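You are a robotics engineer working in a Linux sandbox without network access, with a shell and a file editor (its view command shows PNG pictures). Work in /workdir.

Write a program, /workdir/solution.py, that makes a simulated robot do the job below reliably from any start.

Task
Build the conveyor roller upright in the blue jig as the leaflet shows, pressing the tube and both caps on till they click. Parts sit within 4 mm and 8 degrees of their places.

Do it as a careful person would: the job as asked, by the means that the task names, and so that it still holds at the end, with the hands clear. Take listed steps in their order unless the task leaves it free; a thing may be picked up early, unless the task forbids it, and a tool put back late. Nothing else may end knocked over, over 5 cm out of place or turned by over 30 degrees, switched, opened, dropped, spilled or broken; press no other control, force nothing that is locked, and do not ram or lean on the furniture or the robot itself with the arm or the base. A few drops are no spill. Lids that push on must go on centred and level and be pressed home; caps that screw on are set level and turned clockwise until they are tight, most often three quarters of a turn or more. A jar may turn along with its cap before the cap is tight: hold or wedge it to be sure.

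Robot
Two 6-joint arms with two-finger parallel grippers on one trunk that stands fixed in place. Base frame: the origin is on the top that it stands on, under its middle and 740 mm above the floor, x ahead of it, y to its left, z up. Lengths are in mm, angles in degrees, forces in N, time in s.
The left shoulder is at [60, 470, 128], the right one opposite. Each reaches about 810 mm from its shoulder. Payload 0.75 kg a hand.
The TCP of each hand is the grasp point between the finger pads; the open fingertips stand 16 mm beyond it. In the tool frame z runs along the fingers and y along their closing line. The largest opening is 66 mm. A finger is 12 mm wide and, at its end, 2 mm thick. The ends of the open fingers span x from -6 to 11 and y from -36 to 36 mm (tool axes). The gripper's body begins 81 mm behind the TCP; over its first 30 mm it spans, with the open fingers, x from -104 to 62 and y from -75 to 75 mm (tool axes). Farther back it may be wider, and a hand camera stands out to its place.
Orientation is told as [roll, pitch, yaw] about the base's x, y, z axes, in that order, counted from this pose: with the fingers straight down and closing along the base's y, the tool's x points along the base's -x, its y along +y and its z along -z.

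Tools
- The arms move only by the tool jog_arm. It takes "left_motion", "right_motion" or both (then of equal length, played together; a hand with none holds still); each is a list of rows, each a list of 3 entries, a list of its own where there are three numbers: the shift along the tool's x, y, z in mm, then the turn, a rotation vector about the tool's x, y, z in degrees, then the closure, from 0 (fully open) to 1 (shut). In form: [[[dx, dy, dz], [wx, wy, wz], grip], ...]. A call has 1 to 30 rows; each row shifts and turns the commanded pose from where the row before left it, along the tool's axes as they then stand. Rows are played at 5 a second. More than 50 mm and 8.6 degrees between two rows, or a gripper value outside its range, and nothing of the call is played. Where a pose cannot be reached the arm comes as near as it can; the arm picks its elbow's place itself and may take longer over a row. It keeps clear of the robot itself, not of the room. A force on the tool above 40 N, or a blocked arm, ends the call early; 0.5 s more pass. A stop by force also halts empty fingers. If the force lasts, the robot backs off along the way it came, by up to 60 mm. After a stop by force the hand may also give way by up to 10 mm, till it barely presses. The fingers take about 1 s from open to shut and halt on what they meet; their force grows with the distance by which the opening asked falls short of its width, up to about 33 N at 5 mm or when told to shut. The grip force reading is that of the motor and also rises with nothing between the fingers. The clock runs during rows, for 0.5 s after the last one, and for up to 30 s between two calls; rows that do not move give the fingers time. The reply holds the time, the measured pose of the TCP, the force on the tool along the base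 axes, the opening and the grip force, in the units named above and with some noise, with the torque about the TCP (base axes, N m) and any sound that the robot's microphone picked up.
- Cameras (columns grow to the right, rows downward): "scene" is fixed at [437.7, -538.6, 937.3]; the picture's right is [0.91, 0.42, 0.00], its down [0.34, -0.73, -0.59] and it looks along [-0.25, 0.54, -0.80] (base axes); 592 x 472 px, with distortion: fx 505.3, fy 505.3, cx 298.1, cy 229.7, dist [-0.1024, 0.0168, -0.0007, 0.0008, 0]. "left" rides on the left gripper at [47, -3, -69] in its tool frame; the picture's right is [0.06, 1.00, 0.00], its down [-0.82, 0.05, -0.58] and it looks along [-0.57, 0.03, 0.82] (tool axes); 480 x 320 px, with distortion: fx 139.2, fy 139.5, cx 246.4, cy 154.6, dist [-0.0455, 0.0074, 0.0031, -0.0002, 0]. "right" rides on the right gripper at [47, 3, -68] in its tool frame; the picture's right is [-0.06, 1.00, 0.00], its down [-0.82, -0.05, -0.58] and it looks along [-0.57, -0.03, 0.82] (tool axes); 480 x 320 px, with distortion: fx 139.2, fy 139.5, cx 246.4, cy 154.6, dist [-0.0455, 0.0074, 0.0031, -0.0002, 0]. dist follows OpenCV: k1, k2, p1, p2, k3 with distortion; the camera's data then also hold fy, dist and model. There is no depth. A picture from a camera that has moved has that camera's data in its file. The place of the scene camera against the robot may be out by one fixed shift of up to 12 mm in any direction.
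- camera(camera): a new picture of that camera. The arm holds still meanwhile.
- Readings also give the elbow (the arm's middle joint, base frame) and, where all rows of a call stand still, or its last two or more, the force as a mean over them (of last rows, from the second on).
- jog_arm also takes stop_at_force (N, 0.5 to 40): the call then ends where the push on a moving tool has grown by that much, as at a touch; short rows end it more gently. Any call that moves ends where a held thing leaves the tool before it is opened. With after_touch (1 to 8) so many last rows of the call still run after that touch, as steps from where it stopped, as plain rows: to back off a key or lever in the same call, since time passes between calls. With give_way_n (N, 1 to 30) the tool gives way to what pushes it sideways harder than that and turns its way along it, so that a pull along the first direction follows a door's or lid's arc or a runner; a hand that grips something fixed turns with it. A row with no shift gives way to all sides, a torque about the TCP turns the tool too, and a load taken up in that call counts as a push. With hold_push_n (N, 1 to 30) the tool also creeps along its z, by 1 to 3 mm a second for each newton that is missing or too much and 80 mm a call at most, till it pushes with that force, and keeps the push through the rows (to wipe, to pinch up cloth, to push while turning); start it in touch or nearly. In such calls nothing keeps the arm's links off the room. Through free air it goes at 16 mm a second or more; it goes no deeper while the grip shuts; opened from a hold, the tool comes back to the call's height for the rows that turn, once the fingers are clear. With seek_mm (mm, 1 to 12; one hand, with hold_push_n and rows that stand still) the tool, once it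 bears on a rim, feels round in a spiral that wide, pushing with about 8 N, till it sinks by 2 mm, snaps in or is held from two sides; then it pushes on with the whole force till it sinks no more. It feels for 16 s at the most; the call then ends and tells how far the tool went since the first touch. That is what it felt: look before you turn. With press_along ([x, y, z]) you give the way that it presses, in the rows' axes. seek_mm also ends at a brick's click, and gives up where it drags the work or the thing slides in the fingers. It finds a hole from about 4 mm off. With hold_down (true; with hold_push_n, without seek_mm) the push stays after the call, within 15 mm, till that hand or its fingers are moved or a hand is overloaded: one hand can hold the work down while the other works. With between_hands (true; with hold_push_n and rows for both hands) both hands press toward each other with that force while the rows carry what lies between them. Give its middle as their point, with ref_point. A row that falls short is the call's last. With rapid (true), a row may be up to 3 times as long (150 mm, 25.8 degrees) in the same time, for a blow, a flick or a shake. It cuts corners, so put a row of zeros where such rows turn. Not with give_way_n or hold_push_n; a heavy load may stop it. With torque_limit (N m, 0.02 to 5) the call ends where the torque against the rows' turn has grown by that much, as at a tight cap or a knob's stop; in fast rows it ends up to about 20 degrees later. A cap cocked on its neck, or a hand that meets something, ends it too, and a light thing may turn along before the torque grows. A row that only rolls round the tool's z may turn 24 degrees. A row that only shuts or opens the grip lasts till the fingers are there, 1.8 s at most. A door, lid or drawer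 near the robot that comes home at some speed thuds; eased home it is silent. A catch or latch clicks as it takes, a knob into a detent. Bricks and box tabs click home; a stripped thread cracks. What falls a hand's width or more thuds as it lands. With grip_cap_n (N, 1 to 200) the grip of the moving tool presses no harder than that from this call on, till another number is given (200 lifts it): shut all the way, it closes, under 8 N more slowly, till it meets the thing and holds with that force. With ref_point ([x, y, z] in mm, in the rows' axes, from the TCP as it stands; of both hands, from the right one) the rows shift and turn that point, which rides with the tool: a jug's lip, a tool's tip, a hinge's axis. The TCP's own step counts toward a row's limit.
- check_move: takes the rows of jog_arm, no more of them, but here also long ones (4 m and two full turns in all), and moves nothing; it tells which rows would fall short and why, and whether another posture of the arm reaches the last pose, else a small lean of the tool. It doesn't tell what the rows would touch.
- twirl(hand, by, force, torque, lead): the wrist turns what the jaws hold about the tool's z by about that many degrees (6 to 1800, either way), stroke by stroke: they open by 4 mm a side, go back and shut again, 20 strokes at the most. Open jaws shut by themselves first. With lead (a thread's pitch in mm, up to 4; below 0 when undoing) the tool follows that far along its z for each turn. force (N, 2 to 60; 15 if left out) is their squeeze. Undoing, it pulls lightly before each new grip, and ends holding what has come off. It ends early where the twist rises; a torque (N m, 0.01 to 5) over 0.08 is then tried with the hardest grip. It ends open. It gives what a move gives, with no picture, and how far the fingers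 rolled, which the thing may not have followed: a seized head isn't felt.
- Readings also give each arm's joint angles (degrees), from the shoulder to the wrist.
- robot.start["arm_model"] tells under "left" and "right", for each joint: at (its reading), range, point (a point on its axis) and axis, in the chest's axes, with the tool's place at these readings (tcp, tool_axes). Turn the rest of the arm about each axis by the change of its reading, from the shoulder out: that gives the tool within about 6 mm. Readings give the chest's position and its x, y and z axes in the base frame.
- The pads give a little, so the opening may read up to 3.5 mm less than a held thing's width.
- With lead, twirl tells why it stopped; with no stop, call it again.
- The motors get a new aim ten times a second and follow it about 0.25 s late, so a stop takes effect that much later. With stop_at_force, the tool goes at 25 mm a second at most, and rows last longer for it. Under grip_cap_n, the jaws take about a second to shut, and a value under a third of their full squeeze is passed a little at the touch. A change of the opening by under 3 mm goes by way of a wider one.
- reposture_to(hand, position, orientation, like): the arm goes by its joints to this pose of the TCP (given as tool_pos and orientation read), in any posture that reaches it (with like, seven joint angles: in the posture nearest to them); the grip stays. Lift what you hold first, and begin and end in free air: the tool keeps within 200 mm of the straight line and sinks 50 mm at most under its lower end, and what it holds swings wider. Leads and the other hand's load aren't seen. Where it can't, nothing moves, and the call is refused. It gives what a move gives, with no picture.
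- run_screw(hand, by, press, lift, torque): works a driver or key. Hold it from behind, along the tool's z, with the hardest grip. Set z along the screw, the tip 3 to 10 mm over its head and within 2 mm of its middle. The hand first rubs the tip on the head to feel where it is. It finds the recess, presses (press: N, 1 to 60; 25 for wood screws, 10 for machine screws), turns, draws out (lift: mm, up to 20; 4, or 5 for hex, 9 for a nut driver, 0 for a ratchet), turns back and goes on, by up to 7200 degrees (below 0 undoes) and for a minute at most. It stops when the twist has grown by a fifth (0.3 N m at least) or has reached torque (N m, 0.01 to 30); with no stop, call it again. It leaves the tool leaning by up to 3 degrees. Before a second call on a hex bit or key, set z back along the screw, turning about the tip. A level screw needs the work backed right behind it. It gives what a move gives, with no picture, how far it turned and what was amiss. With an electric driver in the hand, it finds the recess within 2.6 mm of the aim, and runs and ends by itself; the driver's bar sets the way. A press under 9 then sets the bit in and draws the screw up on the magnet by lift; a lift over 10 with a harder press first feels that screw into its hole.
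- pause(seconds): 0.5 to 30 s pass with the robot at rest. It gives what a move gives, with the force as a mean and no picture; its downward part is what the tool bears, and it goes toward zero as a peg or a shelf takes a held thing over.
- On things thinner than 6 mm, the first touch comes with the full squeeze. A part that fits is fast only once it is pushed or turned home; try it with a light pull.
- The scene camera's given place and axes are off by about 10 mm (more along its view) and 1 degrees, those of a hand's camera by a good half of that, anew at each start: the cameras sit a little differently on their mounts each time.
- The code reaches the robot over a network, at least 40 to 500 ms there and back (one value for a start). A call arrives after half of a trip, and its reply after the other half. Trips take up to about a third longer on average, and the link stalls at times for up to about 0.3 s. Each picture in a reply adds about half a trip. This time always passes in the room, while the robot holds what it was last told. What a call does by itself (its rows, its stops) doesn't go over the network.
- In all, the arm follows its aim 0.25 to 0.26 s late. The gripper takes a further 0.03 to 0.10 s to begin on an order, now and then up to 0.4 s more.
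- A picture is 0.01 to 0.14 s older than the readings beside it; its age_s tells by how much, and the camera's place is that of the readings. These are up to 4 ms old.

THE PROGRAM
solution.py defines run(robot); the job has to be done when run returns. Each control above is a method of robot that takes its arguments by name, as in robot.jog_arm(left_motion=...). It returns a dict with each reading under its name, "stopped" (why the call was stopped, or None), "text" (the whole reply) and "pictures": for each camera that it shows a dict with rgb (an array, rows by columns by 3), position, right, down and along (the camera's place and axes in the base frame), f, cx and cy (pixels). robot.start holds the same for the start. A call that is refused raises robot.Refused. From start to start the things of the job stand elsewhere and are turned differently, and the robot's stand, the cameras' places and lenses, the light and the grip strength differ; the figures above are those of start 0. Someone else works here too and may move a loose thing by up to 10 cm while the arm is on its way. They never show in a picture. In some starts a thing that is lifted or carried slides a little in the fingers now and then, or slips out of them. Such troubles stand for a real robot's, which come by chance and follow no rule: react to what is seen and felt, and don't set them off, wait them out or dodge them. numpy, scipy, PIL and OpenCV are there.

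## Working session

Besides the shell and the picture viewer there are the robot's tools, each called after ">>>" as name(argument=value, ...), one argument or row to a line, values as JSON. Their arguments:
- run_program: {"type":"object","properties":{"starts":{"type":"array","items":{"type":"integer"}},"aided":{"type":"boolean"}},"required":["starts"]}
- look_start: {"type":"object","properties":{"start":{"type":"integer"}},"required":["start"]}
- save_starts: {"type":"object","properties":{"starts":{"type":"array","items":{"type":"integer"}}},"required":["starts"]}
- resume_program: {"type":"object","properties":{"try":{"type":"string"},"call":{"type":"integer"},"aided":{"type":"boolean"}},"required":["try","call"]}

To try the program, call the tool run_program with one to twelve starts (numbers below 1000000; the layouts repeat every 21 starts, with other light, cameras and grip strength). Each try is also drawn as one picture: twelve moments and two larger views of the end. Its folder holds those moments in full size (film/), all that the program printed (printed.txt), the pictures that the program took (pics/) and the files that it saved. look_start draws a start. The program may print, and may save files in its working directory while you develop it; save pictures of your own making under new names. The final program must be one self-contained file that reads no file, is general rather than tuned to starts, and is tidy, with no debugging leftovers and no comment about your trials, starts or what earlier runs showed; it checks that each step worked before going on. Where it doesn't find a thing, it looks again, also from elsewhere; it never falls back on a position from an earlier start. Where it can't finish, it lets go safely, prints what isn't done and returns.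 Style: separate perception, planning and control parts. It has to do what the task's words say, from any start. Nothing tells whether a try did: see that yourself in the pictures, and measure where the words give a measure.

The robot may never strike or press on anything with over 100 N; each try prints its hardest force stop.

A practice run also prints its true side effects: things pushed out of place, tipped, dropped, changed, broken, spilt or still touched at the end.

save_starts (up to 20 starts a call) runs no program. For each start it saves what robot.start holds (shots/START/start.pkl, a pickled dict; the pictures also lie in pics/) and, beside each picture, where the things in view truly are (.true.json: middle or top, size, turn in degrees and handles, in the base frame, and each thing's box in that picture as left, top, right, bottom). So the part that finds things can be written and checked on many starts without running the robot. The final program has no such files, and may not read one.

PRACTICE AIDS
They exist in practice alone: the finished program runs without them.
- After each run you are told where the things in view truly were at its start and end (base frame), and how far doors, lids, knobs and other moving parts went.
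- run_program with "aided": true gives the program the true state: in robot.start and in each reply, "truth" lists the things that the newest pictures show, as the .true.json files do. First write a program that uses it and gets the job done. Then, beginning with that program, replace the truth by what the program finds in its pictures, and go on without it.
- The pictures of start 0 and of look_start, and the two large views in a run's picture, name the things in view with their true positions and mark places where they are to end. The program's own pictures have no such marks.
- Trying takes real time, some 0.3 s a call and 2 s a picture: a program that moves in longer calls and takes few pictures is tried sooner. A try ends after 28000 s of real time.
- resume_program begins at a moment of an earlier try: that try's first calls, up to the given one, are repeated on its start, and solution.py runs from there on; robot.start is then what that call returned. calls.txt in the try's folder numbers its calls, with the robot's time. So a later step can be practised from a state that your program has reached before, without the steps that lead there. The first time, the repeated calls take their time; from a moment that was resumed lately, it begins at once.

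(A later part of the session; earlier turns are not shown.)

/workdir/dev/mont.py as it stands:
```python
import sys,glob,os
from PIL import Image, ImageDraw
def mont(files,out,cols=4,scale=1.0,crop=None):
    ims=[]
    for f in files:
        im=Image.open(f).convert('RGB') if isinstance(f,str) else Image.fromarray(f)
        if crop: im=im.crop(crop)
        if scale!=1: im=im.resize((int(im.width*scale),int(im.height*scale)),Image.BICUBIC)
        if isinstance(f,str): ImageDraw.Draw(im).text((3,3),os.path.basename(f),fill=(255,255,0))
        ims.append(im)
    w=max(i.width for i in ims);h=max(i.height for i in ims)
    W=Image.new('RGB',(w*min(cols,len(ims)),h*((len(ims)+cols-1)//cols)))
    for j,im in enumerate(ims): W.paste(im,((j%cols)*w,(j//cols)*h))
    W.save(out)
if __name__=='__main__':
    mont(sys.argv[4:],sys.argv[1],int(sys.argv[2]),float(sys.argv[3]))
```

```bash
cd /workdir/dev; cat src/70_job.py dbg.py mk.sh off.py; ls; ls ../runs
```

```text
# ---------------------------------------------------------------------------------------------
# The job
# ---------------------------------------------------------------------------------------------

SIDES = {"left": -1, "right": 1}                     # the way that each arm swings toward the middle
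LOOKOUTS = ((290, 0), (290, 40), (290, 80))          # distance from the shoulder, and bearing toward the middle
MORE_LOOKOUTS = ((400, 60), (400, 30), (400, 0), (240, -30))
LOOKOUT_HEIGHT = 330.0
OVER_STACK = SPINDLE_TOP + 40                        # height of a hand whose fingertips are clear of the stack


class Job:
    STEPS = 8      # allowed for each part; three do when all goes well

    def __init__(self, robot):
        self.robot, self.cell = robot, Cell()
        self.hands = {side: Hand(robot, side) for side in SIDES}
        self.side = "left"           # the hand at work; the other one is parked
        self.pictures = []           # of the survey, as Colours
        self.stack = None            # the stack as the working hand has just measured it
        self.jigs = {}               # side: where that arm last measured the jig
        self.move = None
        self.tried = []              # grips that failed on the present part

    @property
    def hand(self):
        return self.hands[self.side]

    def lookout(self, side, radius=290, bearing=0):
        return self.hands[side].arm.kin.stance(vec(radius, SIDES[side] * bearing, LOOKOUT_HEIGHT, 0, 0))

    def planner(self, side, slack=1.0):
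        other = next(s for s in SIDES if s != side)
        kin = self.hands[other].arm.kin
        elbow, wrist, tool = kin.links(kin.joints(pose_of(self.lookout(other))))
        rods = [(kin.shoulder, elbow, 35), (elbow, wrist, 35), (wrist, tool.p - 90 * tool.axis, 100)]
        return Planner(self.hands[side].arm.kin, self.hands[side].eye.skew, rods, self.cell, slack)

    def travel(self, goal):
        hand = self.hand
        bodies = self.cell.surroundings() + self.cell.stack()
        legs = self.planner(self.side).route(stance_of(hand.pose), goal, hand.arm.opening, bodies,
                                             hand.load.points if hand.load else None)
        if legs is None:
            raise Mishap("there is no clear way")
        hand.follow(legs)

    def switch_to(self, side):
        if side != self.side:
            self.travel(self.lookout(self.side))
            self.side, self.stack = side, None

    def scene_view(self):
        return View(self.robot.camera(camera="scene")["pictures"]["scene"])

    def tour(self, side, lookouts):
        """Takes a picture from each of the lookouts, which are above everything on the bench, and parks the hand."""
        hand, views = self.hands[side], []
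        for lookout in lookouts + (None,):
            ends = hand.arm.kin.polar(np.array([stance_of(hand.pose), self.lookout(side, *lookout or ())]))
            hand.follow([hand.arm.kin.stance(np.linspace(*ends, 30))])
            if lookout:
                views.append(hand.look())
        return views

    def survey(self):
        views, cell = [], self.cell
        for hand in self.hands.values():
            hand.open(MAX_OPENING)
        for lookouts in (LOOKOUTS, MORE_LOOKOUTS):
            for side in SIDES:
                views += self.tour(side, lookouts)
            calibrated = [hand.eye.calibrate([v for v in views if v.eye is hand.eye]) for hand in self.hands.values()]
            self.pictures = [colours_of(view) for view in views + [self.scene_view()]]
            found = spot_all(self.pictures)
            if all(calibrated) and len(found) > len(PARTS):
                break
        if JIG not in found:
            raise Mishap("the blue jig wasn't found")
        cell.jig, cell.holder = found[JIG], found.get(HOLDER)
        cell.loose = {part: found[part.shape] for part in PARTS if part.shape in found}
        if cell.holder:
            cell.loose[PARTS[0]] = cell.holder.shifted(HOLDER_FLOOR * UP)
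        leaflet, likeness = spot_leaflet(self.pictures)
        cell.leaflet = leaflet if likeness > SURE else None

    def on_bench(self, places):
        around = places[:, None] + circle(45, 0, 8)[0]
        return np.max([p.at(p.pixels(around), BENCH) for p in self.pictures], 0).mean(1) > 0.8

    def find_again(self, part):
        """From above where the part was last seen: the target to grasp, or None if things have been moved."""
        cell, view = self.cell, self.hand.look()
        picture, moved = colours_of(view, cell.stack()), False
        for other, pose in list(cell.loose.items()):
            if other.shape is not SPINDLE and pose.axis[2] > 0.9 and not spot_near(picture, other.shape, standing(), pose.p, 25):
                sighting = spot_near(picture, other.shape, standing(), pose.p, 140, cell.surroundings(other) + cell.stack())
                if sighting and (other is part or sighting.score > 0.65):
                    cell.loose[other], moved = sighting.pose, True
        if moved:
            return None
        pose = cell.loose[part]
        in_holder = part.shape is SPINDLE and pose.axis[2] > 0.9
        shape = HOLDER if in_holder else part.shape
        attitudes = standing(range(0, 180, 10)) if in_holder else standing() if pose.axis[2] > 0.9 else fallen(shape)
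        sighting = spot_near(picture, shape, attitudes, pose.apply(shape.height / 2 * UP), 30)
        seen = sighting.pose if sighting else cell.holder if in_holder else pose
        bodies = [(shape, seen)] + ([(SPINDLE, seen.shifted(HOLDER_FLOOR * UP))] if in_holder else [])
        target = Target(self.hand.eye, bodies, 4 if sighting else 8, 0.05 if abs(seen.axis[2]) > 0.9 else 6)
        if not target.update(view, key=part.shape):
            del cell.loose[part]
            raise Mishap(f"the {part.name} isn't where it was")
        cell.loose[part] = target.last_pose
        return target

    def fetch(self, part):
        planners = {side: self.planner(side) for side in SIDES}
        self.move = move = next_move(planners, self.cell, part, self.on_bench, self.tried)
        if move is None:
            del self.cell.loose[part]
            raise Mishap(f"the {part.name} can't be reached")
        self.switch_to(move.side)
        self.stack, hand = None, self.hand
        hand.open(wide_for(part))
        self.travel(raised(move.stance, hover_rise(part, move.pose)))
        target = self.find_again(part)
        if target is None:
            return
        self.tried.append(move.stance)
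        hand.grasp(part, target, *move.stance[3:])
        del self.cell.loose[part]
        hand.arm.heard.clear()
        start = hand.pose
        for height in (5, 10, 15, 20, 25, 30, 45) if part.shape is SPINDLE else (8, 45):
            hand.go(start.shifted(height * UP), speed=10.0)
        hand.load.update(hand.look())

    def visit_stack(self, stance):
        """Goes to a stance over the jig and begins to measure the stack afresh."""
        self.stack = None
        self.travel(stance)
        known = self.jigs.get(self.side)
        self.stack = Target(self.hand.eye, self.cell.stack(known), 4 if known else 7)

    def deliver(self, part):
        hand = self.hand
        (yaw,), (cost,) = self.planner(self.side, slack=0).mounts(part, [hand.load.slant])
        if not np.isfinite(cost):
            raise Mishap(f"the {part.name} can't be put on as it is held")
        foot = self.jigs.get(self.side, self.cell.jig).p + (part.entry + 26) * UP
        self.visit_stack(stance_of(hand.holding(foot + peep_shift(part, yaw, hand.load.slant), yaw)))
        hand.line_up(self.stack, yaw)
        self.jigs[self.side] = self.stack.base
        gate = hand.thread(self.stack, yaw)
        if gate and not hand.feel_in(self.stack, gate):
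            raise Mishap(f"the {part.name} doesn't go on")
        hand.push_home(self.stack)
        hand.let_go(OVER_STACK)

    def inspect(self, part):
        hand, cell = self.hand, self.cell
        stack, self.stack = self.stack, None
        stack.add((part.shape, stack.base.shifted((part.seat + 2) * UP)), rise=5)
        hand.watch(stack, part.shape)
        rise = stack.last_pose.p[2] - stack.base.p[2] - part.seat
        if rise < 4 and (hand.clicked or not part.clicks):
            cell.mounted.append(part)
        else:
            raise SystemError(f"not home {rise}")

    def back_off(self):
        hand = self.hand
        hand.relax()
        if not hand.load:
            hand.open(MAX_OPENING)
        hand.rise(40)

    def mount(self, part):
        self.tried = []
        for _ in range(self.STEPS):
            try:
                if self.hand.load:
                    self.deliver(part)
                elif part in self.cell.loose:
                    self.fetch(part)
                else:
                    self.inspect(part)
            except Mishap as mishap:
                print(f"Trying again: {mishap}.")
                self.back_off()
            if part in self.cell.mounted:
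                return
        raise Mishap(f"the {part.name} couldn't be mounted")

    def build(self):
        self.survey()
        for part in PARTS:
            self.mount(part)
        self.travel(self.lookout(self.side))


def run(robot):
    Job(robot).build()


# ======================= debug instrumentation (not part of the program) =======================
import pickle, builtins, time as _time, traceback, sys as _sys
from PIL import Image, ImageDraw
np.set_printoptions(precision=1, suppress=True, linewidth=220)
_dbg=open('debug.txt','w'); LOG=[]; TRUTH={}; _N=[0]; _T0=_time.time(); _JOB=[]; _FITS=[]
def dprint(*a,**k): builtins.print(*a,**k,file=_dbg,flush=True)
def print(*a,**k): builtins.print(*a,**k); dprint('PRINT',*a)
KEY=dict(zip(PARTS,('steel','black','roller','yellow','red')))
def _truth(r):
    for t in r.get('truth') or []: TRUTH[t['name'].split()[0]]=t
def _tr(part):
    t=TRUTH.get(KEY[part]); return t and (t['centre'],t['tilt'])
class _Robot:
    def __init__(s,r): s._r=r; s.start=r.start; s.Refused=r.Refused; s.calls=0; _truth(r.start)
    def __getattr__(s,n):
        def call(**k):
            r=getattr(s._r,n)(**k); s.calls+=1; _truth(r)
            if n=='camera': _N[0]+=1; LOG.append(('pic',_N[0],k['camera'],r))
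            if r.get('stopped') or r.get('heard'): dprint('   !!',n,'call',s.calls,'t',r.get('time'),'stopped',r.get('stopped'),'heard',r.get('heard'))
            ex={a:b for a,b in r.items() if not a.startswith(('left_','right_','chest','left joints','right joints')) and a not in('text','truth','pictures','time','stopped','heard','taken')}
            if ex: dprint('   !!extra',n,ex)
            return r
        return call
def _overlay(fit,name,z=3):
    view=fit.scene(fit.x)[0][0]; tr=[t for t in fit.traces(range(fit.fitted)) if t.picture==0]; box=(140,0,350,230)
    im=Image.fromarray((255*(view.rgb/255.)**.7).astype(np.uint8)).crop(box); im=im.resize((int(im.width*z),int(im.height*z)),Image.BICUBIC); d=ImageDraw.Draw(im)
    for t in tr:
        for u,v in (t.pixels+.5-box[:2])*z: d.ellipse([u-.6,v-.6,u+.6,v+.6],fill=[(255,0,255),(0,255,255),(255,255,0),(255,128,0),(255,0,0),(0,255,0)][t.body%6])
    im.save(f'ov_{_N[0]:03d}_{name}.jpg',quality=88)
def _wrap(cls,name,before=None,after=None):
    f=getattr(cls,name)
    def g(self,*a,**k):
        c=before(self,*a,**k) if before else None
        r=f(self,*a,**k)
        if after: after(self,r,c,*a,**k)
        return r
    setattr(cls,name,g)
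def _fa(s,r,c,*a,**k):
    _FITS.append(s); who=[_sys._getframe(i).f_locals.get('self') for i in (2,3)]; _overlay(s,''.join(type(w).__name__[0] for w in who if w)+str(len(_FITS)))
_wrap(Fit,'solve',after=_fa)
def _tb(s,view,load=None,key=None):
    _FITS.clear(); LOG.append(('target',_N[0],pickle.dumps(dict(bodies=[(_SN[sh],p.p,p.R) for sh,p in s.bodies],cov=s.covariance,last=s.last and (s.last.p,s.last.R),skew=s.eye.skew.R,mount=(s.eye.mount.p,s.eye.mount.R),nominal=(s.eye.nominal.p,s.eye.nominal.R),opening=view.fingers.half*2,load=load and (load.part.name,load.pose.p,load.pose.R),key=key and _SN[key]))))
_SN={globals()[n]:n for n in 'JIG HOLDER SPINDLE PULLEY TUBE BEARING_CAP SPINDLE_CAP'.split()}
def _ta(s,r,c,view,load=None,key=None):
    for f in _FITS: dprint(f'  pic{_N[0]} target',r,'d',f.x[:3],'yaw %.1f'%f.x[3],'dskew',f.x[4:7],'own',f.x[10:],'sup',(100*f.support).astype(int),f.shown,'skew',rotvec(s.eye.skew.R),'base',s.base.p)
_wrap(Target,'update',_tb,_ta)
def _lb(s,view):
    _FITS.clear(); LOG.append(('load',_N[0],(s.part.name,s.pose.p,s.pose.R,view.eye.mount.p,view.eye.mount.R,view.fingers.half*2)))
def _la(s,r,c,view):
    dprint(f'  pic{_N[0]} load',r,*[(f.x,int(100*f.support[0]),int(f.shown[0])) for f in _FITS],'H',s.pose.p,'slant %.1f'%s.slant,'truth',_tr(s.part))
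_wrap(Load,'update',_lb,_la)
_wrap(Eye,'calibrate',after=lambda s,r,c,v:dprint('mount',s.mount.p,rotvec(s.nominal.R.T@s.mount.R),_FITS[-1].support))
def _ga(s,r,c,*poses,**k):
    g=poses[-1]; p=s.pose; who=_sys._getframe(2).f_code.co_name
    dprint(f'      {who} t{s.arm.reply["time"]} c{s.arm.robot.calls} p',p.p,'err',p.p-g.p,rotvec(p.R@g.R.T),'F',s.arm.force,'w',s.arm.opening,*(('foot',(p@s.load.pose).p) if s.load else ()))
_wrap(Hand,'go',after=_ga)
_wrap(Arm,'grip',after=lambda s,r,c,o:dprint('   grip',o,'->',s.opening,s.reply[s.side+'_grip_force']))
for _n in ('grasp','line_up','thread','feel_in','push_home','let_go'):
    if hasattr(Hand,_n): _wrap(Hand,_n,before=lambda s,*a,_n=_n,**k:dprint(' -',_n,s.load and _tr(s.load.part)))
for _n in ('fetch','deliver','inspect','search','put_down','press_again'):
    if hasattr(Job,_n): _wrap(Job,_n,before=lambda s,part,*a,_n=_n,**k:dprint('==',_n,part.name,s.side,'real %.0f'%(_time.time()-_T0),'truth',_tr(part)))
_nm=next_move
def next_move(planners,cell,part,*a):
    m=_nm(planners,cell,part,*a); dprint('  plan',m and (m.side,round(float(m.cost),1),m.stance,m.place,m.tilt),'pose',cell.loose[part].p,cell.loose[part].axis); return m
def _sa(s,r,c):
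    c=s.cell; dprint('survey jig',c.jig.p,'leaflet',c.leaflet and (c.leaflet.p,round(float(azimuth(c.leaflet.R[:,0])))),'skews',[rotvec(h.eye.skew.R) for h in s.hands.values()])
    for p,q in c.loose.items(): dprint('   ',p.name,q.p,_tr(p))
_wrap(Job,'survey',after=_sa)
_run=run
def run(robot):
    try: _run(_Robot(robot))
    except Exception as e: dprint(traceback.format_exc()); builtins.print('CRASH',repr(e))
    finally:
        dprint('END real %.0f cpu %.0f'%(_time.time()-_T0,_time.process_time())); pickle.dump(LOG,open('log.pkl','wb'))
#!/bin/sh
cd /workdir/dev; cat src/*.py "$@" > ../solution.py; python -m pyflakes ../solution.py 2>/dev/null; python -c "compile(open('../solution.py').read(),'s','exec')"; wc -l ../solution.py
import glob,pickle,json,sys,time
for f in sorted(glob.glob('/workdir/dev/src/[1-4]*.py')): exec(compile(open(f).read(),f,'exec'))
from PIL import Image, ImageDraw
from mont import mont
np.set_printoptions(precision=2, suppress=True, linewidth=200)
def readpose(r,side): return Pose(r[side+'_tool_pos'],Rotation.from_euler('xyz',r[side+'_orientation'],degrees=True).as_matrix()@FINGERS_DOWN)
def overlay(fit,i=0,box=None,z=3,size=110):
    tr=[t for t in fit.traces() if t[0]==i]; view=fit.scene(fit.x)[i][0]
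    if box is None:
        P=tr[0][5]; c=(P.max(0)+P.min(0))/2 if len(P) else view.middle; box=np.r_[c-size/2,c+size/2].round().astype(int)
    im=Image.fromarray((255*(view.rgb/255.)**.7).astype(np.uint8)).crop(tuple(box)); im=im.resize((int(im.width*z),int(im.height*z)),Image.BICUBIC); d=ImageDraw.Draw(im)
    for t in tr:
        for u,v in (t[5]+.5-box[:2])*z: d.ellipse([u-.6,v-.6,u+.6,v+.6],fill=[(255,0,255),(0,255,255),(255,255,0),(255,128,0)][t[1]%4])
    return np.array(im)
base.py
data.py
dbg.py
dims.py
e1.py
e2.py
e3.py
e4.py
e5.py
kin.py
layouts.pkl
mk.sh
mont.py
off.py
src
src_old
t1.py
t10.py
t11.py
t12.py
t13.py
t14.py
t2.py
t3.py
t4.py
t5.py
t6.py
t7.py
t8.py
t9.py
vis0.py
003_start1
004_start1
005_start1
006_start1
006_start4
007_start1
008_start0
008_start1
008_start10
008_start11
008_start2
008_start3
008_start4
008_start5
008_start6
008_start7
008_start8
008_start9
009_start12
009_start13
009_start14
009_start15
009_start16
009_start17
009_start18
009_start19
009_start20
010_start0
010_start1
011_start0
011_start1
012_start0
012_start1
012_start13
012_start2
```

```bash
cd /workdir/runs; ls 012_start2 012_start2/film; grep -v '^      ' 012_start1/debug.txt | cut -c1-260
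```

```text
012_start2:
calls.txt
debug.txt
film
film.png
log.pkl
ov_006_EE1.jpg
ov_006_EE2.jpg
ov_008_T1.jpg
ov_009_T1.jpg
ov_010_T1.jpg
ov_011_L1.jpg
ov_012_L1.jpg
ov_012_T1.jpg
ov_013_L1.jpg
ov_013_T1.jpg
ov_014_L1.jpg
ov_014_T1.jpg
ov_015_T1.jpg
ov_016_T1.jpg
ov_017_T1.jpg
ov_018_T1.jpg
ov_019_L1.jpg
ov_020_L1.jpg
ov_020_T1.jpg
ov_021_L1.jpg
ov_021_T1.jpg
ov_022_L1.jpg
ov_022_T1.jpg
ov_023_T1.jpg
ov_024_T1.jpg
ov_025_T1.jpg
ov_026_T1.jpg
pics
printed.txt
solution.py

012_start2/film:
00_0s.png
01_22s.png
02_35s.png
03_53s.png
04_71s.png
05_82s.png
06_100s.png
07_130s.png
08_156s.png
09_185s.png
10_207s.png
11_242s.png
   grip 66.0 -> 66.0 0.1
   grip 66.0 -> 66.0 0.0
mount [ 38.4   2.3 -58.5] [ 0.  -0.4  0.2] [1.]
mount [ 46.    9.  -62.2] [-0.2 -0.2 -0.3] [0.9]
survey jig [231.7 200.7   0. ] leaflet (array([390., -30.,   0.]), -134) skews [array([ 0.6,  1.9, -1.1]), array([ 1.2, -0.5, -4.3])]
    pulley [236.7 331.9   0. ] ([244.0, 333.0, 23.0], 0)
    tube [82.2 77.9  0. ] ([89.0, 80.0, 50.0], 0)
    yellow cap [178.1 -26.5   0. ] ([182.0, -23.0, 14.0], 0)
    red cap [399.4 277.    0. ] ([404.0, 279.0, 10.0], 0)
    spindle [480.5 375.2   6. ] ([488.0, 375.0, 104.0], 0)
== fetch spindle left real 63 truth ([488.0, 375.0, 104.0], 0)
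  plan ('left', 0.0, array([483.4, 374.4, 156. , -15. ,   0. ]), None, 0) pose [480.5 375.2   6. ] [0. 0. 1.]
   grip 34 -> 34.0 0.0
  pic8 target True d [ 2.6 -1.2  0.7] yaw 4.8 dskew [-0.  -0.6  0.1] own [-0.1  0.4  0. ] sup [73 89] [ 84 122] skew [ 0.6  1.3 -0.9] base [486.2 372.9   0.7]
 - grasp None
  pic9 target True d [-0.1 -0.1 -0.4] yaw -0.1 dskew [ 0.1 -0.1  0. ] own [-0.  0.  0.] sup [79 76] [ 84 122] skew [ 0.8  1.2 -0.9] base [486.2 372.8   0.3]
  pic10 target True d [-0.   0.2  0.5] yaw -0.0 dskew [-0.  -0.1  0. ] own [-0.1 -0.   0. ] sup [73 70] [ 84 117] skew [ 0.7  1.1 -0.9] base [486.1 372.9   0.8]
   grip 0 -> 11.2 33.5
  pic11 load True (array([ 0.8, -0.2, -0.4, -0.1,  0.2,  0. ]), 68, 124) H [  4.7  -0.3 148.5] slant 0.4 truth ([488.0, 375.0, 147.0], 1)
== deliver spindle left real 110 truth ([488.0, 375.0, 147.0], 1)
 - line_up ([237.0, 203.0, 164.0], 1)
  pic12 load True (array([-1.8,  0.1, -0. , -0.2, -1.7, -0. ]), 78, 122) H [ -1.3   0.1 148.5] slant -1.3 truth ([237.0, 203.0, 163.0], 1)
  pic12 target True d [-2.5 -2.3 -1.8] yaw 4.6 dskew [0.6 1.  0.1] own [] sup [80] [145] skew [ 1.3  2.5 -0.9] base [229.2 198.4  -1.8]
  pic13 load True (array([ 1.2,  0.1, -0. , -0. ,  1.1, -0. ]), 77, 123) H [  2.4   0.2 148.5] slant -0.3 truth ([233.0, 202.0, 150.0], 1)
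  pic13 target True d [-0.1  0.2  0.2] yaw 0.1 dskew [-0.   0.1 -0. ] own [] sup [84] [141] skew [ 1.3  2.6 -0.9] base [229.1 198.6  -1.6]
 - thread ([233.0, 202.0, 150.0], 1)
  pic14 load True (array([ 0.3,  0.2,  0. , -0.2,  0.3,  0. ]), 75, 124) H [  3.6   0.9 148.5] slant 0.0 truth ([233.0, 202.0, 149.0], 2)
  pic14 target True d [ 0.  -0.1  0.1] yaw 0.1 dskew [ 0.1 -0.  -0. ] own [] sup [84] [142] skew [ 1.4  2.6 -0.9] base [229.2 198.5  -1.5]
 - push_home ([234.0, 202.0, 130.0], 2)
 - let_go ([235.0, 201.0, 110.0], 1)
   grip 34 -> 34.2 0.0
== inspect spindle left real 161 truth ([237.0, 202.0, 110.0], 0)
  pic15 target True d [ 0.3  0.1 -0.3] yaw -0.1 dskew [-0.3 -0.2  0. ] own [0.1 1.1 0.3] sup [79 87] [149 122] skew [ 1.1  2.4 -0.9] base [229.4 198.6  -1.7]
== fetch pulley left real 163 truth ([244.0, 333.0, 23.0], 0)
  plan ('left', 0.3, array([238.9, 329.8,  50. , -45. ,   0. ]), None, 0) pose [236.7 331.9   0. ] [0. 0. 1.]
   grip 66.0 -> 66.0 0.1
  pic16 target True d [ 0.6 -0.   1.3] yaw -0.0 dskew [-0.1 -0.1  0. ] own [] sup [86] [190] skew [ 0.6  1.8 -0.9] base [240.6 330.    1.3]
 - grasp None
  pic17 target False d [ 0.1 -0.   0. ] yaw -0.0 dskew [-0. -0. -0.] own [] sup [1] [180] skew [ 0.6  1.8 -0.9] base [240.6 330.    1.3]
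  pic17 target False d [ 2.3 -1.   0.3] yaw 0.0 dskew [-0.  0.  0.] own [] sup [1] [187] skew [ 0.6  1.8 -0.9] base [240.6 330.    1.3]
PRINT Trying again: the camera doesn't show what was expected.
   grip 66.0 -> 66.0 0.0
== fetch pulley left real 181 truth ([164.0, 352.0, 23.0], 0)
  plan ('left', 1.3, array([243.2, 331.5,  51.3,  30. ,   0. ]), None, 0) pose [240.6 330.    1.3] [0. 0. 1.]
   grip 66.0 -> 66.0 0.0
== fetch pulley left real 191 truth ([164.0, 352.0, 23.0], 0)
  plan ('left', 2.2, array([162.5, 341.2,  50.1, -90. ,  -5. ]), None, 0) pose [162.5 345.    0. ] [0. 0. 1.]
   grip 66.0 -> 66.0 0.1
  pic19 target True d [ 0.8 -0.7  0.3] yaw -0.0 dskew [ 0.3 -0.1  0. ] own [] sup [85] [168] skew [ 1.   1.7 -0.9] base [160.8 349.3   0.3]
 - grasp None
  pic20 target True d [-0.2 -0.8  0.3] yaw 0.0 dskew [-0.1 -0.1 -0. ] own [] sup [77] [170] skew [ 0.9  1.7 -1. ] base [160.6 348.5   0.6]
  pic21 target True d [-0.1 -0.3 -0.1] yaw -0.0 dskew [-0.1 -0.1 -0. ] own [] sup [73] [166] skew [ 0.7  1.6 -1. ] base [160.6 348.2   0.5]
   grip 0 -> 42.2 32.5
  pic22 load True (array([-0.4, -0. , -0.5, -0. ,  0.3, -0. ]), 65, 155) H [-1.5 -0.1 48.9] slant -4.8 truth ([162.0, 352.0, 69.0], 0)
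== deliver pulley left real 222 truth ([162.0, 352.0, 69.0], 0)
 - line_up ([253.0, 164.0, 252.0], 1)
  pic23 load True (array([-0. , -0. ,  0.4, -0.1, -0.3, -0. ]), 74, 153) H [-1.7 -0.  49.3] slant -5.1 truth ([253.0, 164.0, 251.0], 1)
  pic23 target False d [ 3.  -3.8  0.8] yaw 0.3 dskew [ 0.1 -0.9 -0. ] own [0.3 0.2 0. ] sup [90 29] [99 48] skew [ 0.7  1.8 -0.9] base [229.1 198.6  -1.6]
PRINT Trying again: the camera doesn't show what was expected.
== deliver pulley left real 244 truth ([253.0, 163.0, 289.0], 1)
 - line_up ([254.0, 163.0, 250.0], 1)
  pic24 load True (array([-0. ,  0. , -0.1,  0. ,  0.1, -0. ]), 76, 153) H [-1.6  0.  49.2] slant -5.0 truth ([254.0, 163.0, 250.0], 1)
  pic24 target True d [ 3.9 -0.7  2.5] yaw 0.3 dskew [-0.4 -0.4 -0.2] own [-0.2  0.4  0. ] sup [90 73] [ 98 119] skew [ 0.4  1.4 -1.1] base [233.  197.8   0.9]
  pic25 load True (array([0., 0., 0., 0., 0., 0.]), 75, 153) H [-1.6 -0.  49.2] slant -5.0 truth ([257.0, 165.0, 244.0], 0)
  pic25 target True d [-0.4 -0.3 -0. ] yaw 0.1 dskew [ 0.1 -0.  -0. ] own [-0.1  0.   0. ] sup [93 60] [ 99 119] skew [ 0.4  1.4 -1.1] base [232.6 197.5   0.8]
 - thread ([257.0, 165.0, 244.0], 0)
  pic26 load True (array([ 0. ,  0. , -0.1, -0.1, -0.1, -0. ]), 68, 153) H [-1.7  0.1 49.1] slant -5.1 truth ([237.0, 201.0, 246.0], 0)
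  pic26 target True d [0.3 0.2 0.3] yaw -0.1 dskew [0.  0.1 0.2] own [ 0. -0. -0.] sup [78  0] [83  0] skew [ 0.5  1.5 -1. ] base [232.9 197.7   1.1]
 - push_home ([237.0, 202.0, 222.0], 1)
 - let_go ([237.0, 203.0, 114.0], 0)
   grip 66.0 -> 66.0 0.1
== inspect pulley left real 295 truth ([237.0, 201.0, 65.0], 0)
  pic27 target True d [ 0.6 -0.6 -0.1] yaw 0.1 dskew [-0.2 -0.2 -0.1] own [-0.1 -0.2  0.   0.3  0.6 -3. ] sup [68 71 66] [ 70 102 158] skew [ 0.2  1.2 -1. ] base [233.4 197.1   1. ]
== fetch tube left real 296 truth ([89.0, 80.0, 50.0], 0)
  plan ('left', 0.0, array([ 82.2,  74.9,  89. , -90. ,   0. ]), None, 0) pose [82.2 77.9  0. ] [0. 0. 1.]
   grip 66.0 -> 66.0 0.0
  pic28 target True d [-1.5  6.2 -0.1] yaw -0.0 dskew [-0.   3.4 -0. ] own [] sup [89] [141] skew [ 0.8  5.2 -0.9] base [82.3 79.9 -0.1]
 - grasp None
  pic29 target True d [-0.  -3.9  1.4] yaw 0.0 dskew [ 0.8 -1.  -0.2] own [] sup [71] [146] skew [ 1.5  4.3 -1.2] base [82.2 76.1  1.3]
  pic30 target True d [ 0.4 -1.   1. ] yaw -0.0 dskew [-1.2 -1.6  0.1] own [] sup [79] [145] skew [ 0.3  2.7 -1. ] base [82.6 75.   2.3]
   grip 0 -> 49.4 33.4
  pic31 load True (array([ 0.3, -0. , -0.3,  0. ,  0.9,  0. ]), 97, 144) H [ 3.7 -0.1 88.2] slant 0.5 truth ([88.0, 79.0, 97.0], 0)
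== deliver tube left real 321 truth ([88.0, 79.0, 97.0], 0)
 - line_up ([255.0, 165.0, 282.0], 1)
  pic32 load True (array([-0.,  0.,  0., -0.,  0.,  0.]), 92, 144) H [ 3.7 -0.1 88.2] slant 0.6 truth ([255.0, 165.0, 283.0], 1)
  pic32 target True d [ 1.  -2.1 -4.2] yaw -0.1 dskew [-0.1 -1.   0. ] own [-0.5  0.2  0.   0.7  0.  -0. ] sup [86 95 67] [ 60  43 126] skew [ 0.6  0.8 -1. ] base [233.6 195.4  -3.4]
  pic33 load True (array([-0., -0.,  0., -0.,  0.,  0.]), 88, 144) H [ 3.7 -0.  88.2] slant 0.6 truth ([257.0, 167.0, 266.0], 1)
  pic33 target True d [ 0.1  0.4 -0.1] yaw 0.0 dskew [-0. -0. -0.] own [-0.  -0.   0.   0.1  0.  -0. ] sup [80 91 67] [ 57  46 117] skew [ 0.5  0.8 -1. ] base [233.7 195.7  -3.5]
 - thread ([257.0, 167.0, 266.0], 1)
  pic34 load True (array([ 0. ,  0. , -0. ,  0.1, -0. , -0. ]), 88, 144) H [ 3.7 -0.1 88.2] slant 0.6 truth ([236.0, 200.0, 269.0], 0)
  pic34 target True d [ 0.2 -0.3  0.3] yaw 0.0 dskew [-0. -0. -0.] own [ 0.   0.  -0.   0.1  0.   0. ] sup [83  0 68] [48  0 82] skew [ 0.5  0.8 -1. ] base [233.9 195.4  -3.2]
  pic35 load True (array([ 0.,  0.,  0., -0.,  0.,  0.]), 88, 144) H [ 3.7 -0.  88.2] slant 0.6 truth ([237.0, 198.0, 145.0], 1)
  pic35 target True d [-0.6  2.3  5.9] yaw 0.0 dskew [-0.1  0.6  0. ] own [ 0.2  0.   0.1  0.1  0.1 -0. ] sup [ 85  82 100] [48 56 26] skew [ 0.4  1.4 -1. ] base [233.2 197.7   2.7]
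 - push_home ([236.0, 201.0, 134.0], 0)
   !! jog_arm call 186 t 277.9 stopped None heard snap
 - let_go ([237.0, 199.0, 124.0], 1)
   grip 66.0 -> 66.0 0.1
== inspect tube left real 385 truth ([237.0, 201.0, 124.0], 0)
  pic36 target True d [-0.4 -0.4 -0.1] yaw 0.1 dskew [ 0.1  0.3 -0.2] own [ 0.1 -0.1  0.   0.1 -0.1 -0.  -0.1  0.2 -4.9] sup [62 77  0 90] [ 51  66   0 142] skew [ 0.5  1.7 -1.2] base [232.9 197.3   2.6]
== fetch yellow cap left real 386 truth ([182.0, -23.0, 14.0], 0)
  plan ('left', 0.2, array([178.1, -28.7,  35.6, -90. ,   5. ]), None, 0) pose [178.1 -26.5   0. ] [0. 0. 1.]
   grip 66.0 -> 66.0 0.1
  pic37 target True d [-0.9  0.9  3.7] yaw -0.0 dskew [-0.  -0.1  0. ] own [] sup [85] [228] skew [ 0.6  1.8 -1. ] base [176.6 -26.6   3.7]
 - grasp None
  pic38 target True d [ 0.4 -0.4 -0.1] yaw 0.0 dskew [-0.2 -0.   0. ] own [] sup [85] [222] skew [ 0.4  1.7 -1. ] base [176.9 -27.    3.6]
  pic39 target True d [-0.3  0.1 -0.3] yaw 0.0 dskew [-0.   0.1  0. ] own [] sup [81] [215] skew [ 0.4  1.8 -1. ] base [176.6 -26.9   3.2]
   grip 0 -> 34.8 33.5
  pic40 load True (array([-0.3,  0. ,  0. , -0. , -0.4,  0. ]), 77, 194) H [ 3.8  0.1 33.7] slant 4.1 truth ([181.0, -22.0, 60.0], 0)
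== deliver yellow cap left real 410 truth ([181.0, -22.0, 60.0], 0)
 - line_up ([255.0, 166.0, 246.0], 1)
  pic41 load True (array([-0.1, -0. ,  0.1, -0.5, -0. ,  0. ]), 83, 194) H [ 3.7  0.3 33.9] slant 4.1 truth ([255.0, 167.0, 246.0], 1)
  pic41 target True d [0.1 0.9 2.8] yaw 1.0 dskew [-0.1 -1.   0. ] own [-0.   0.   0.   0.   0.   0.   0.   0.1  0. ] sup [77 61  0 96] [54 49  0 88] skew [ 0.5  0.8 -1. ] base [233.8 196.7  -0.6]
  pic42 load True (array([ 0. ,  0. , -0. , -0.3,  0. ,  0. ]), 81, 194) H [ 3.7  0.4 33.8] slant 4.1 truth ([256.0, 166.0, 232.0], 1)
  pic42 target True d [-0.   0.1 -0. ] yaw -0.0 dskew [-0.   0.1 -0. ] own [ 0. -0.  0.  0.  0.  0.  0.  0.  0.] sup [91 55  0 98] [47 43  0 85] skew [ 0.5  0.9 -1. ] base [233.8 196.8  -0.6]
 - thread ([256.0, 166.0, 232.0], 1)
  pic43 load True (array([-0.2, -0. ,  0.3,  0.3, -0.6, -0. ]), 85, 194) H [ 3.3  0.3 34.1] slant 3.5 truth ([236.0, 201.0, 234.0], 1)
  pic43 target True d [ 0.3 -0.6 -0.3] yaw -0.1 dskew [-0.2 -0.  -0.1] own [-0. -0.  0.  0.  0.  0. -0.  0.  0.] sup [78  0  0 89] [52  0  0 78] skew [ 0.3  0.8 -1.1] base [234.  196.2  -0.9]
  pic44 load True (array([ 0.2, -0. , -0.3,  0. ,  0.7, -0. ]), 81, 193) H [ 3.8  0.3 33.8] slant 4.2 truth ([237.0, 200.0, 196.0], 2)
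  pic44 target True d [-0.4  0.7 -0.2] yaw -0.1 dskew [ 0.1  0.1 -0.2] own [0. 0. 0. 0. 0. 0. 0. 0. 0.] sup [86  0  0 87] [50  0  0 66] skew [ 0.4  0.9 -1.3] base [233.6 196.9  -1.1]
 - push_home ([237.0, 200.0, 181.0], 1)
   !! jog_arm call 233 t 341.1 stopped None heard snap
 - let_go ([238.0, 199.0, 174.0], 1)
   grip 66.0 -> 65.8 0.1
== inspect yellow cap left real 466 truth ([237.0, 201.0, 174.0], 0)
  pic45 target True d [-0.   0.3  0.1] yaw -0.1 dskew [-0.2  0.6  0.1] own [ 0.1  0.2  0.  -0.1 -0.1 -0.   0.1  0.2 -0.  -0.2 -0.  -0.8] sup [ 74  68 100  77  84] [ 50  58  23  36 201] skew [ 0.2  1.5 -1.2] base [233.6 197.3  -1. ]
== fetch red cap left real 468 truth ([404.0, 279.0, 10.0], 0)
  plan ('left', 0.0, array([402. , 275.5,  22. , -30. ,   0. ]), None, 0) pose [399.4 277.    0. ] [0. 0. 1.]
   grip 43.0 -> 42.8 0.1
  pic46 target True d [-2.   1.  -1.5] yaw 0.0 dskew [-0.3  1.3 -0. ] own [] sup [96] [52] skew [ 0.4  3.1 -1. ] base [400.4 276.6  -1.5]
 - grasp None
  pic47 target True d [ 1.8 -0.8 -1. ] yaw -0.0 dskew [-0.1 -0.2 -0. ] own [] sup [94] [52] skew [ 0.2  2.9 -1. ] base [402.2 275.8  -2.6]
  pic48 target True d [ 0.6 -0.3  0.4] yaw 0.0 dskew [ 0.2 -0.   0. ] own [] sup [94] [51] skew [ 0.4  2.9 -0.9] base [402.7 275.5  -2.2]
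   grip 0 -> 19.4 32.2
  pic49 load True (array([-0. , -0.1,  0.1,  0.4, -0.3, -0. ]), 90, 33) H [ 4.6 -0.2 23.7] slant -0.1 truth ([402.0, 278.0, 56.0], 0)
== deliver red cap left real 495 truth ([402.0, 278.0, 56.0], 0)
 - line_up ([245.0, 179.0, 247.0], 0)
  pic50 load True (array([ 0.1, -0. , -0.4,  0.1, -0.1, -0. ]), 84, 33) H [ 4.6 -0.2 23.2] slant -0.2 truth ([245.0, 178.0, 247.0], 0)
  pic50 target True d [0.2 0.6 0.4] yaw -0.8 dskew [-0.2 -0.7 -0. ] own [-0.   0.1 -0.   0.   0.   0.   0.   0.   0.   0.1 -0.   0. ] sup [66 77  0  0 91] [ 56  57   0   0 172] skew [ 0.4  1.1 -1. ] base [233.9 197.4  -0.3]
  pic51 load True (array([ 0. ,  0. ,  0.1,  0.1, -0.2,  0. ]), 91, 34) H [ 4.6 -0.2 23.3] slant -0.4 truth ([248.0, 179.0, 231.0], 2)
  pic51 target True d [-0.  -0.2 -0.3] yaw -0.1 dskew [0.  0.  0.1] own [-0. -0. -0.  0.  0.  0.  0.  0.  0. -0.  0.  0.] sup [72 73  0  0 91] [ 48  56   0   0 170] skew [ 0.5  1.1 -1. ] base [233.9 197.2  -0.5]
 - thread ([248.0, 179.0, 231.0], 2)
  pic52 load True (array([ 0.1,  0. , -0.4,  0. , -0. ,  0. ]), 81, 33) H [ 4.8 -0.2 22.9] slant -0.4 truth ([237.0, 203.0, 231.0], 3)
  pic52 target True d [-0.2 -1.8  0.1] yaw 0.0 dskew [ 0.2 -0.4 -0.1] own [-0.5 -0.  -0.   0.7  0.1  0.   0.5  0.1  0.  -0.5 -0.  -0. ] sup [ 83   0 100  62  92] [ 49   0  26  16 132] skew [ 0.6  0.7 -1.1] base [233.7 195.5  -0.4]
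 - push_home ([236.0, 201.0, 212.0], 3)
   !! jog_arm call 278 t 403.2 stopped None heard snap
 - let_go ([237.0, 200.0, 201.0], 2)
   grip 43.0 -> 43.4 0.1
== inspect red cap left real 536 truth ([237.0, 201.0, 201.0], 0)
  pic53 target True d [-0.1  0.5  0.2] yaw 0.0 dskew [-0.   0.1 -0.1] own [ 0.2  0.   0.   0.2  0.1  0.   0.2  0.1  0.   0.2  0.  -0.  -0.9 -0.2  0.7] sup [76  0  0  0 88 66] [ 50   0   0   4 127  51] skew [ 0.6  0.8 -1.1] base [233.6 196.   -0.2]
END real 543 cpu 26
```

```bash
cd /workdir/runs; grep -v '^      ' 012_start2/debug.txt | cut -c1-260 | tail -40; tail -45 012_start2/debug.txt | cut -c1-200 | head -30; cat 012_start2/printed.txt | tail -30
```

```text
  pic22 load True (array([-0.1, -0. ,  0.1,  0.1, -0.1,  0. ]), 69, 181) H [ 1.1  0.3 52.3] slant -0.9 truth ([238.0, 202.0, 242.0], 1)
  pic22 target True d [ 0.1 -0.8 -0.2] yaw 0.1 dskew [ 0.   0.5 -0.1] own [0.  0.1 0. ] sup [82 88] [133  27] skew [ 0.5 -0.4  3.3] base [236.3 202.2  -4.4]
 - push_home ([237.0, 202.0, 221.0], 1)
 - let_go ([237.0, 202.0, 110.0], 1)
   grip 66.0 -> 66.0 0.0
== inspect pulley left real 298 truth ([237.0, 201.0, 65.0], 0)
  pic23 target True d [-0.4  0.7  0.9] yaw 0.0 dskew [ 0.1  0.2 -0. ] own [ 0.3  0.1  0.1 -0.6 -0.2 -0.2] sup [61 72 72] [ 71 101 179] skew [ 0.6 -0.1  3.2] base [235.9 203.   -3.5]
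== fetch tube left real 300 truth ([150.0, -49.0, 50.0], 0)
  plan ('left', 0.4, array([ 146.5,  -50.6,   89.6, -105. ,    5. ]), None, 0) pose [147.1 -48.4   0. ] [0. 0. 1.]
   grip 66.0 -> 66.0 0.1
  pic24 target True d [ 3.6  2.6 -0.2] yaw 0.0 dskew [-0.8 -0.1  0. ] own [] sup [85] [148] skew [-0.3 -0.3  3.5] base [152.7 -47.4  -0.2]
 - grasp None
  pic25 target True d [-0.5  0.4  1.4] yaw 0.0 dskew [-0.1  0.1 -0. ] own [] sup [87] [148] skew [-0.4 -0.2  3.5] base [152.2 -47.    1.2]
  pic26 target True d [-0.3 -0.   0.8] yaw 0.0 dskew [ 0.1  0.1 -0. ] own [] sup [89] [149] skew [-0.3 -0.1  3.4] base [152. -47.   2.]
   grip 0 -> 49.7 32.9
   !! jog_arm call 126 t 233.3 stopped stopped in row 5 (left hand): the held thing left the tool; the commanded pose is now the measured one heard None
   !!extra jog_arm {'stopped in row 5 (left hand)': 'the held thing left the tool; the commanded pose is now the measured one'}
PRINT Trying again: the tube left the fingers.
   grip 66.0 -> 66.0 0.1
== inspect tube left real 327 truth ([150.0, -48.0, 50.0], 0)
Traceback (most recent call last):
  File "solution.py", line 1777, in run
    try: _run(_Robot(robot))
  File "solution.py", line 1704, in run
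    Job(robot).build()
    ~~~~~~~~~~~~~~~~^^
  File "solution.py", line 1699, in build
    self.mount(part)
    ~~~~~~~~~~^^^^^^
  File "solution.py", line 1688, in mount
    self.inspect(part)
    ~~~~~~~~~~~~^^^^^^
  File "solution.py", line 1740, in g
    r=f(self,*a,**k)
  File "solution.py", line 1664, in inspect
    stack.add((part.shape, stack.base.shifted((part.seat + 2) * UP)), rise=5)
    ^^^^^^^^^
AttributeError: 'NoneType' object has no attribute 'add'

END real 327 cpu 15
  pic23 target True d [-0.4  0.7  0.9] yaw 0.0 dskew [ 0.1  0.2 -0. ] own [ 0.3  0.1  0.1 -0.6 -0.2 -0.2] sup [61 72 72] [ 71 101 179] skew [ 0.6 -0.1  3.2] base [235.9 203.   -3.5]
== fetch tube left real 300 truth ([150.0, -49.0, 50.0], 0)
  plan ('left', 0.4, array([ 146.5,  -50.6,   89.6, -105. ,    5. ]), None, 0) pose [147.1 -48.4   0. ] [0. 0. 1.]
   grip 66.0 -> 66.0 0.1
      follow t216.5 c114 p [145.8 -49.6 173.1] err [-0.7  1.  -2.5] [ 0.4  0.2 -0. ] F [-2.7 12.8 -4. ] w 66.0
  pic24 target True d [ 3.6  2.6 -0.2] yaw 0.0 dskew [-0.8 -0.1  0. ] own [] sup [85] [148] skew [-0.3 -0.3  3.5] base [152.7 -47.4  -0.2]
 - grasp None
      grasp t219.5 c116 p [152.9 -49.2 124.2] err [ 0.7  0.3 -1.2] [ 0.3 -0.1  0.2] F [ 0.2 -2.6  3.9] w 66.0
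  pic25 target True d [-0.5  0.4  1.4] yaw 0.0 dskew [-0.1  0.1 -0. ] own [] sup [87] [148] skew [-0.4 -0.2  3.5] base [152.2 -47.    1.2]
      lower t221.7 c118 p [151.6 -49.3 115.6] err [-0.1 -0.2 -0.2] [ 0.1  0.2 -0.2] F [  2.9 -11.4   2.4] w 66.0
      lower t222.9 c119 p [152.1 -50.2 108.8] err [ 0.4 -1.1  1.3] [-0.3 -0.   0. ] F [ 0.3 -4.8  2.5] w 66.0
      lower t224.1 c120 p [152.3 -49.1  96.4] err [ 0.6  0.  -2.7] [ 0.3 -0.1  0. ] F [ 1.  -2.5  2.9] w 66.0
      lower t225.4 c121 p [151.7 -48.9  91.1] err [0.  0.2 0.3] [0.2 0.1 0.1] F [ 2.  -6.1  1.7] w 66.0
  pic26 target True d [-0.3 -0.   0.8] yaw 0.0 dskew [ 0.1  0.1 -0. ] own [] sup [89] [149] skew [-0.3 -0.1  3.4] base [152. -47.   2.]
      relax t227.5 c123 p [151.4 -48.6  89.4] err [-0.3  0.3 -1.7] [0. 0. 0.] F [ 0.4 -4.1  0.9] w 66.0
   grip 0 -> 49.7 32.9
      fetch t230.6 c125 p [151.4 -48.1  94. ] err [ 0.1  0.5 -3.4] [ 0.4  0.1 -0. ] F [ 0.6  3.7 -7.6] w 49.7 foot [151.6 -46.    6.6]
   !! jog_arm call 126 t 233.3 stopped stopped in row 5 (left hand): the held thing left the tool; the commanded pose is now the measured one heard None
   !!extra jog_arm {'stopped in row 5 (left hand)': 'the held thing left the tool; the commanded pose is now the measured one'}
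PRINT Trying again: the tube left the fingers.
      relax t237.9 c129 p [150.8 -49.6 135.4] err [ 0.1  0.  -0.1] [0. 0. 0.] F [-0.7  2.8 -2.6] w 0.0
   grip 66.0 -> 66.0 0.1
      rise t241.6 c131 p [151.4 -49.4 173.1] err [ 1.   0.5 -2.9] [-0.1 -0.1  0.3] F [-2.1  9.4 -4. ] w 66.0
== inspect tube left real 327 truth ([150.0, -48.0, 50.0], 0)
Traceback (most recent call last):
  File "solution.py", line 1777, in run
    try: _run(_Robot(robot))
         ~~~~^^^^^^^^^^^^^^^
  File "solution.py", line 1704, in run
    Job(robot).build()
Trying again: the tube left the fingers.
CRASH AttributeError("'NoneType' object has no attribute 'add'")
```

```bash
cd /workdir/runs/012_start1; ls ov_02[0-4]*; python ../../dev/mont.py /tmp/m.png 2 1 ov_023_T1.jpg ov_024_T1.jpg
```

```text
ov_020_T1.jpg
ov_021_T1.jpg
ov_022_L1.jpg
ov_023_L1.jpg
ov_023_T1.jpg
ov_024_L1.jpg
ov_024_T1.jpg
```

View /tmp/m.png

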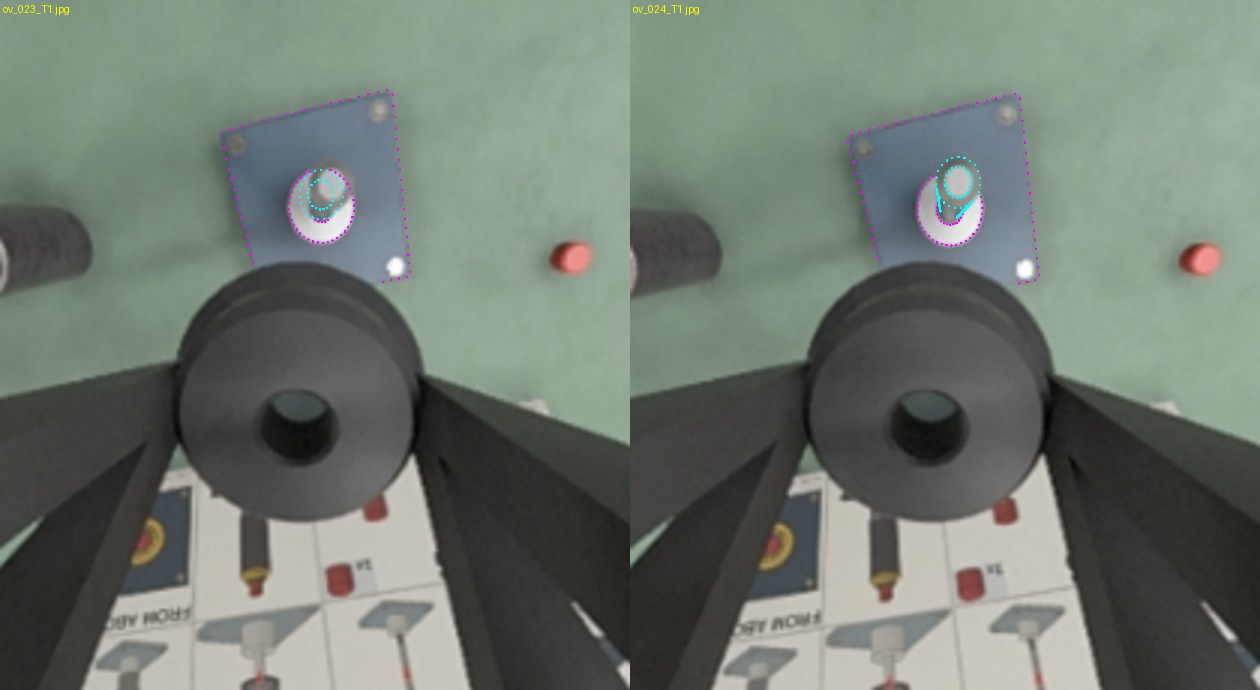

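```bash
cd /workdir/runs/012_start1; python ../../dev/mont.py /tmp/m.png 3 0.8 ov_028_T1.jpg ov_029_T1.jpg ov_030_T1.jpg ov_032_T1.jpg ov_035_T1.jpg ov_036_T1.jpg
```

```text
(no output)
```

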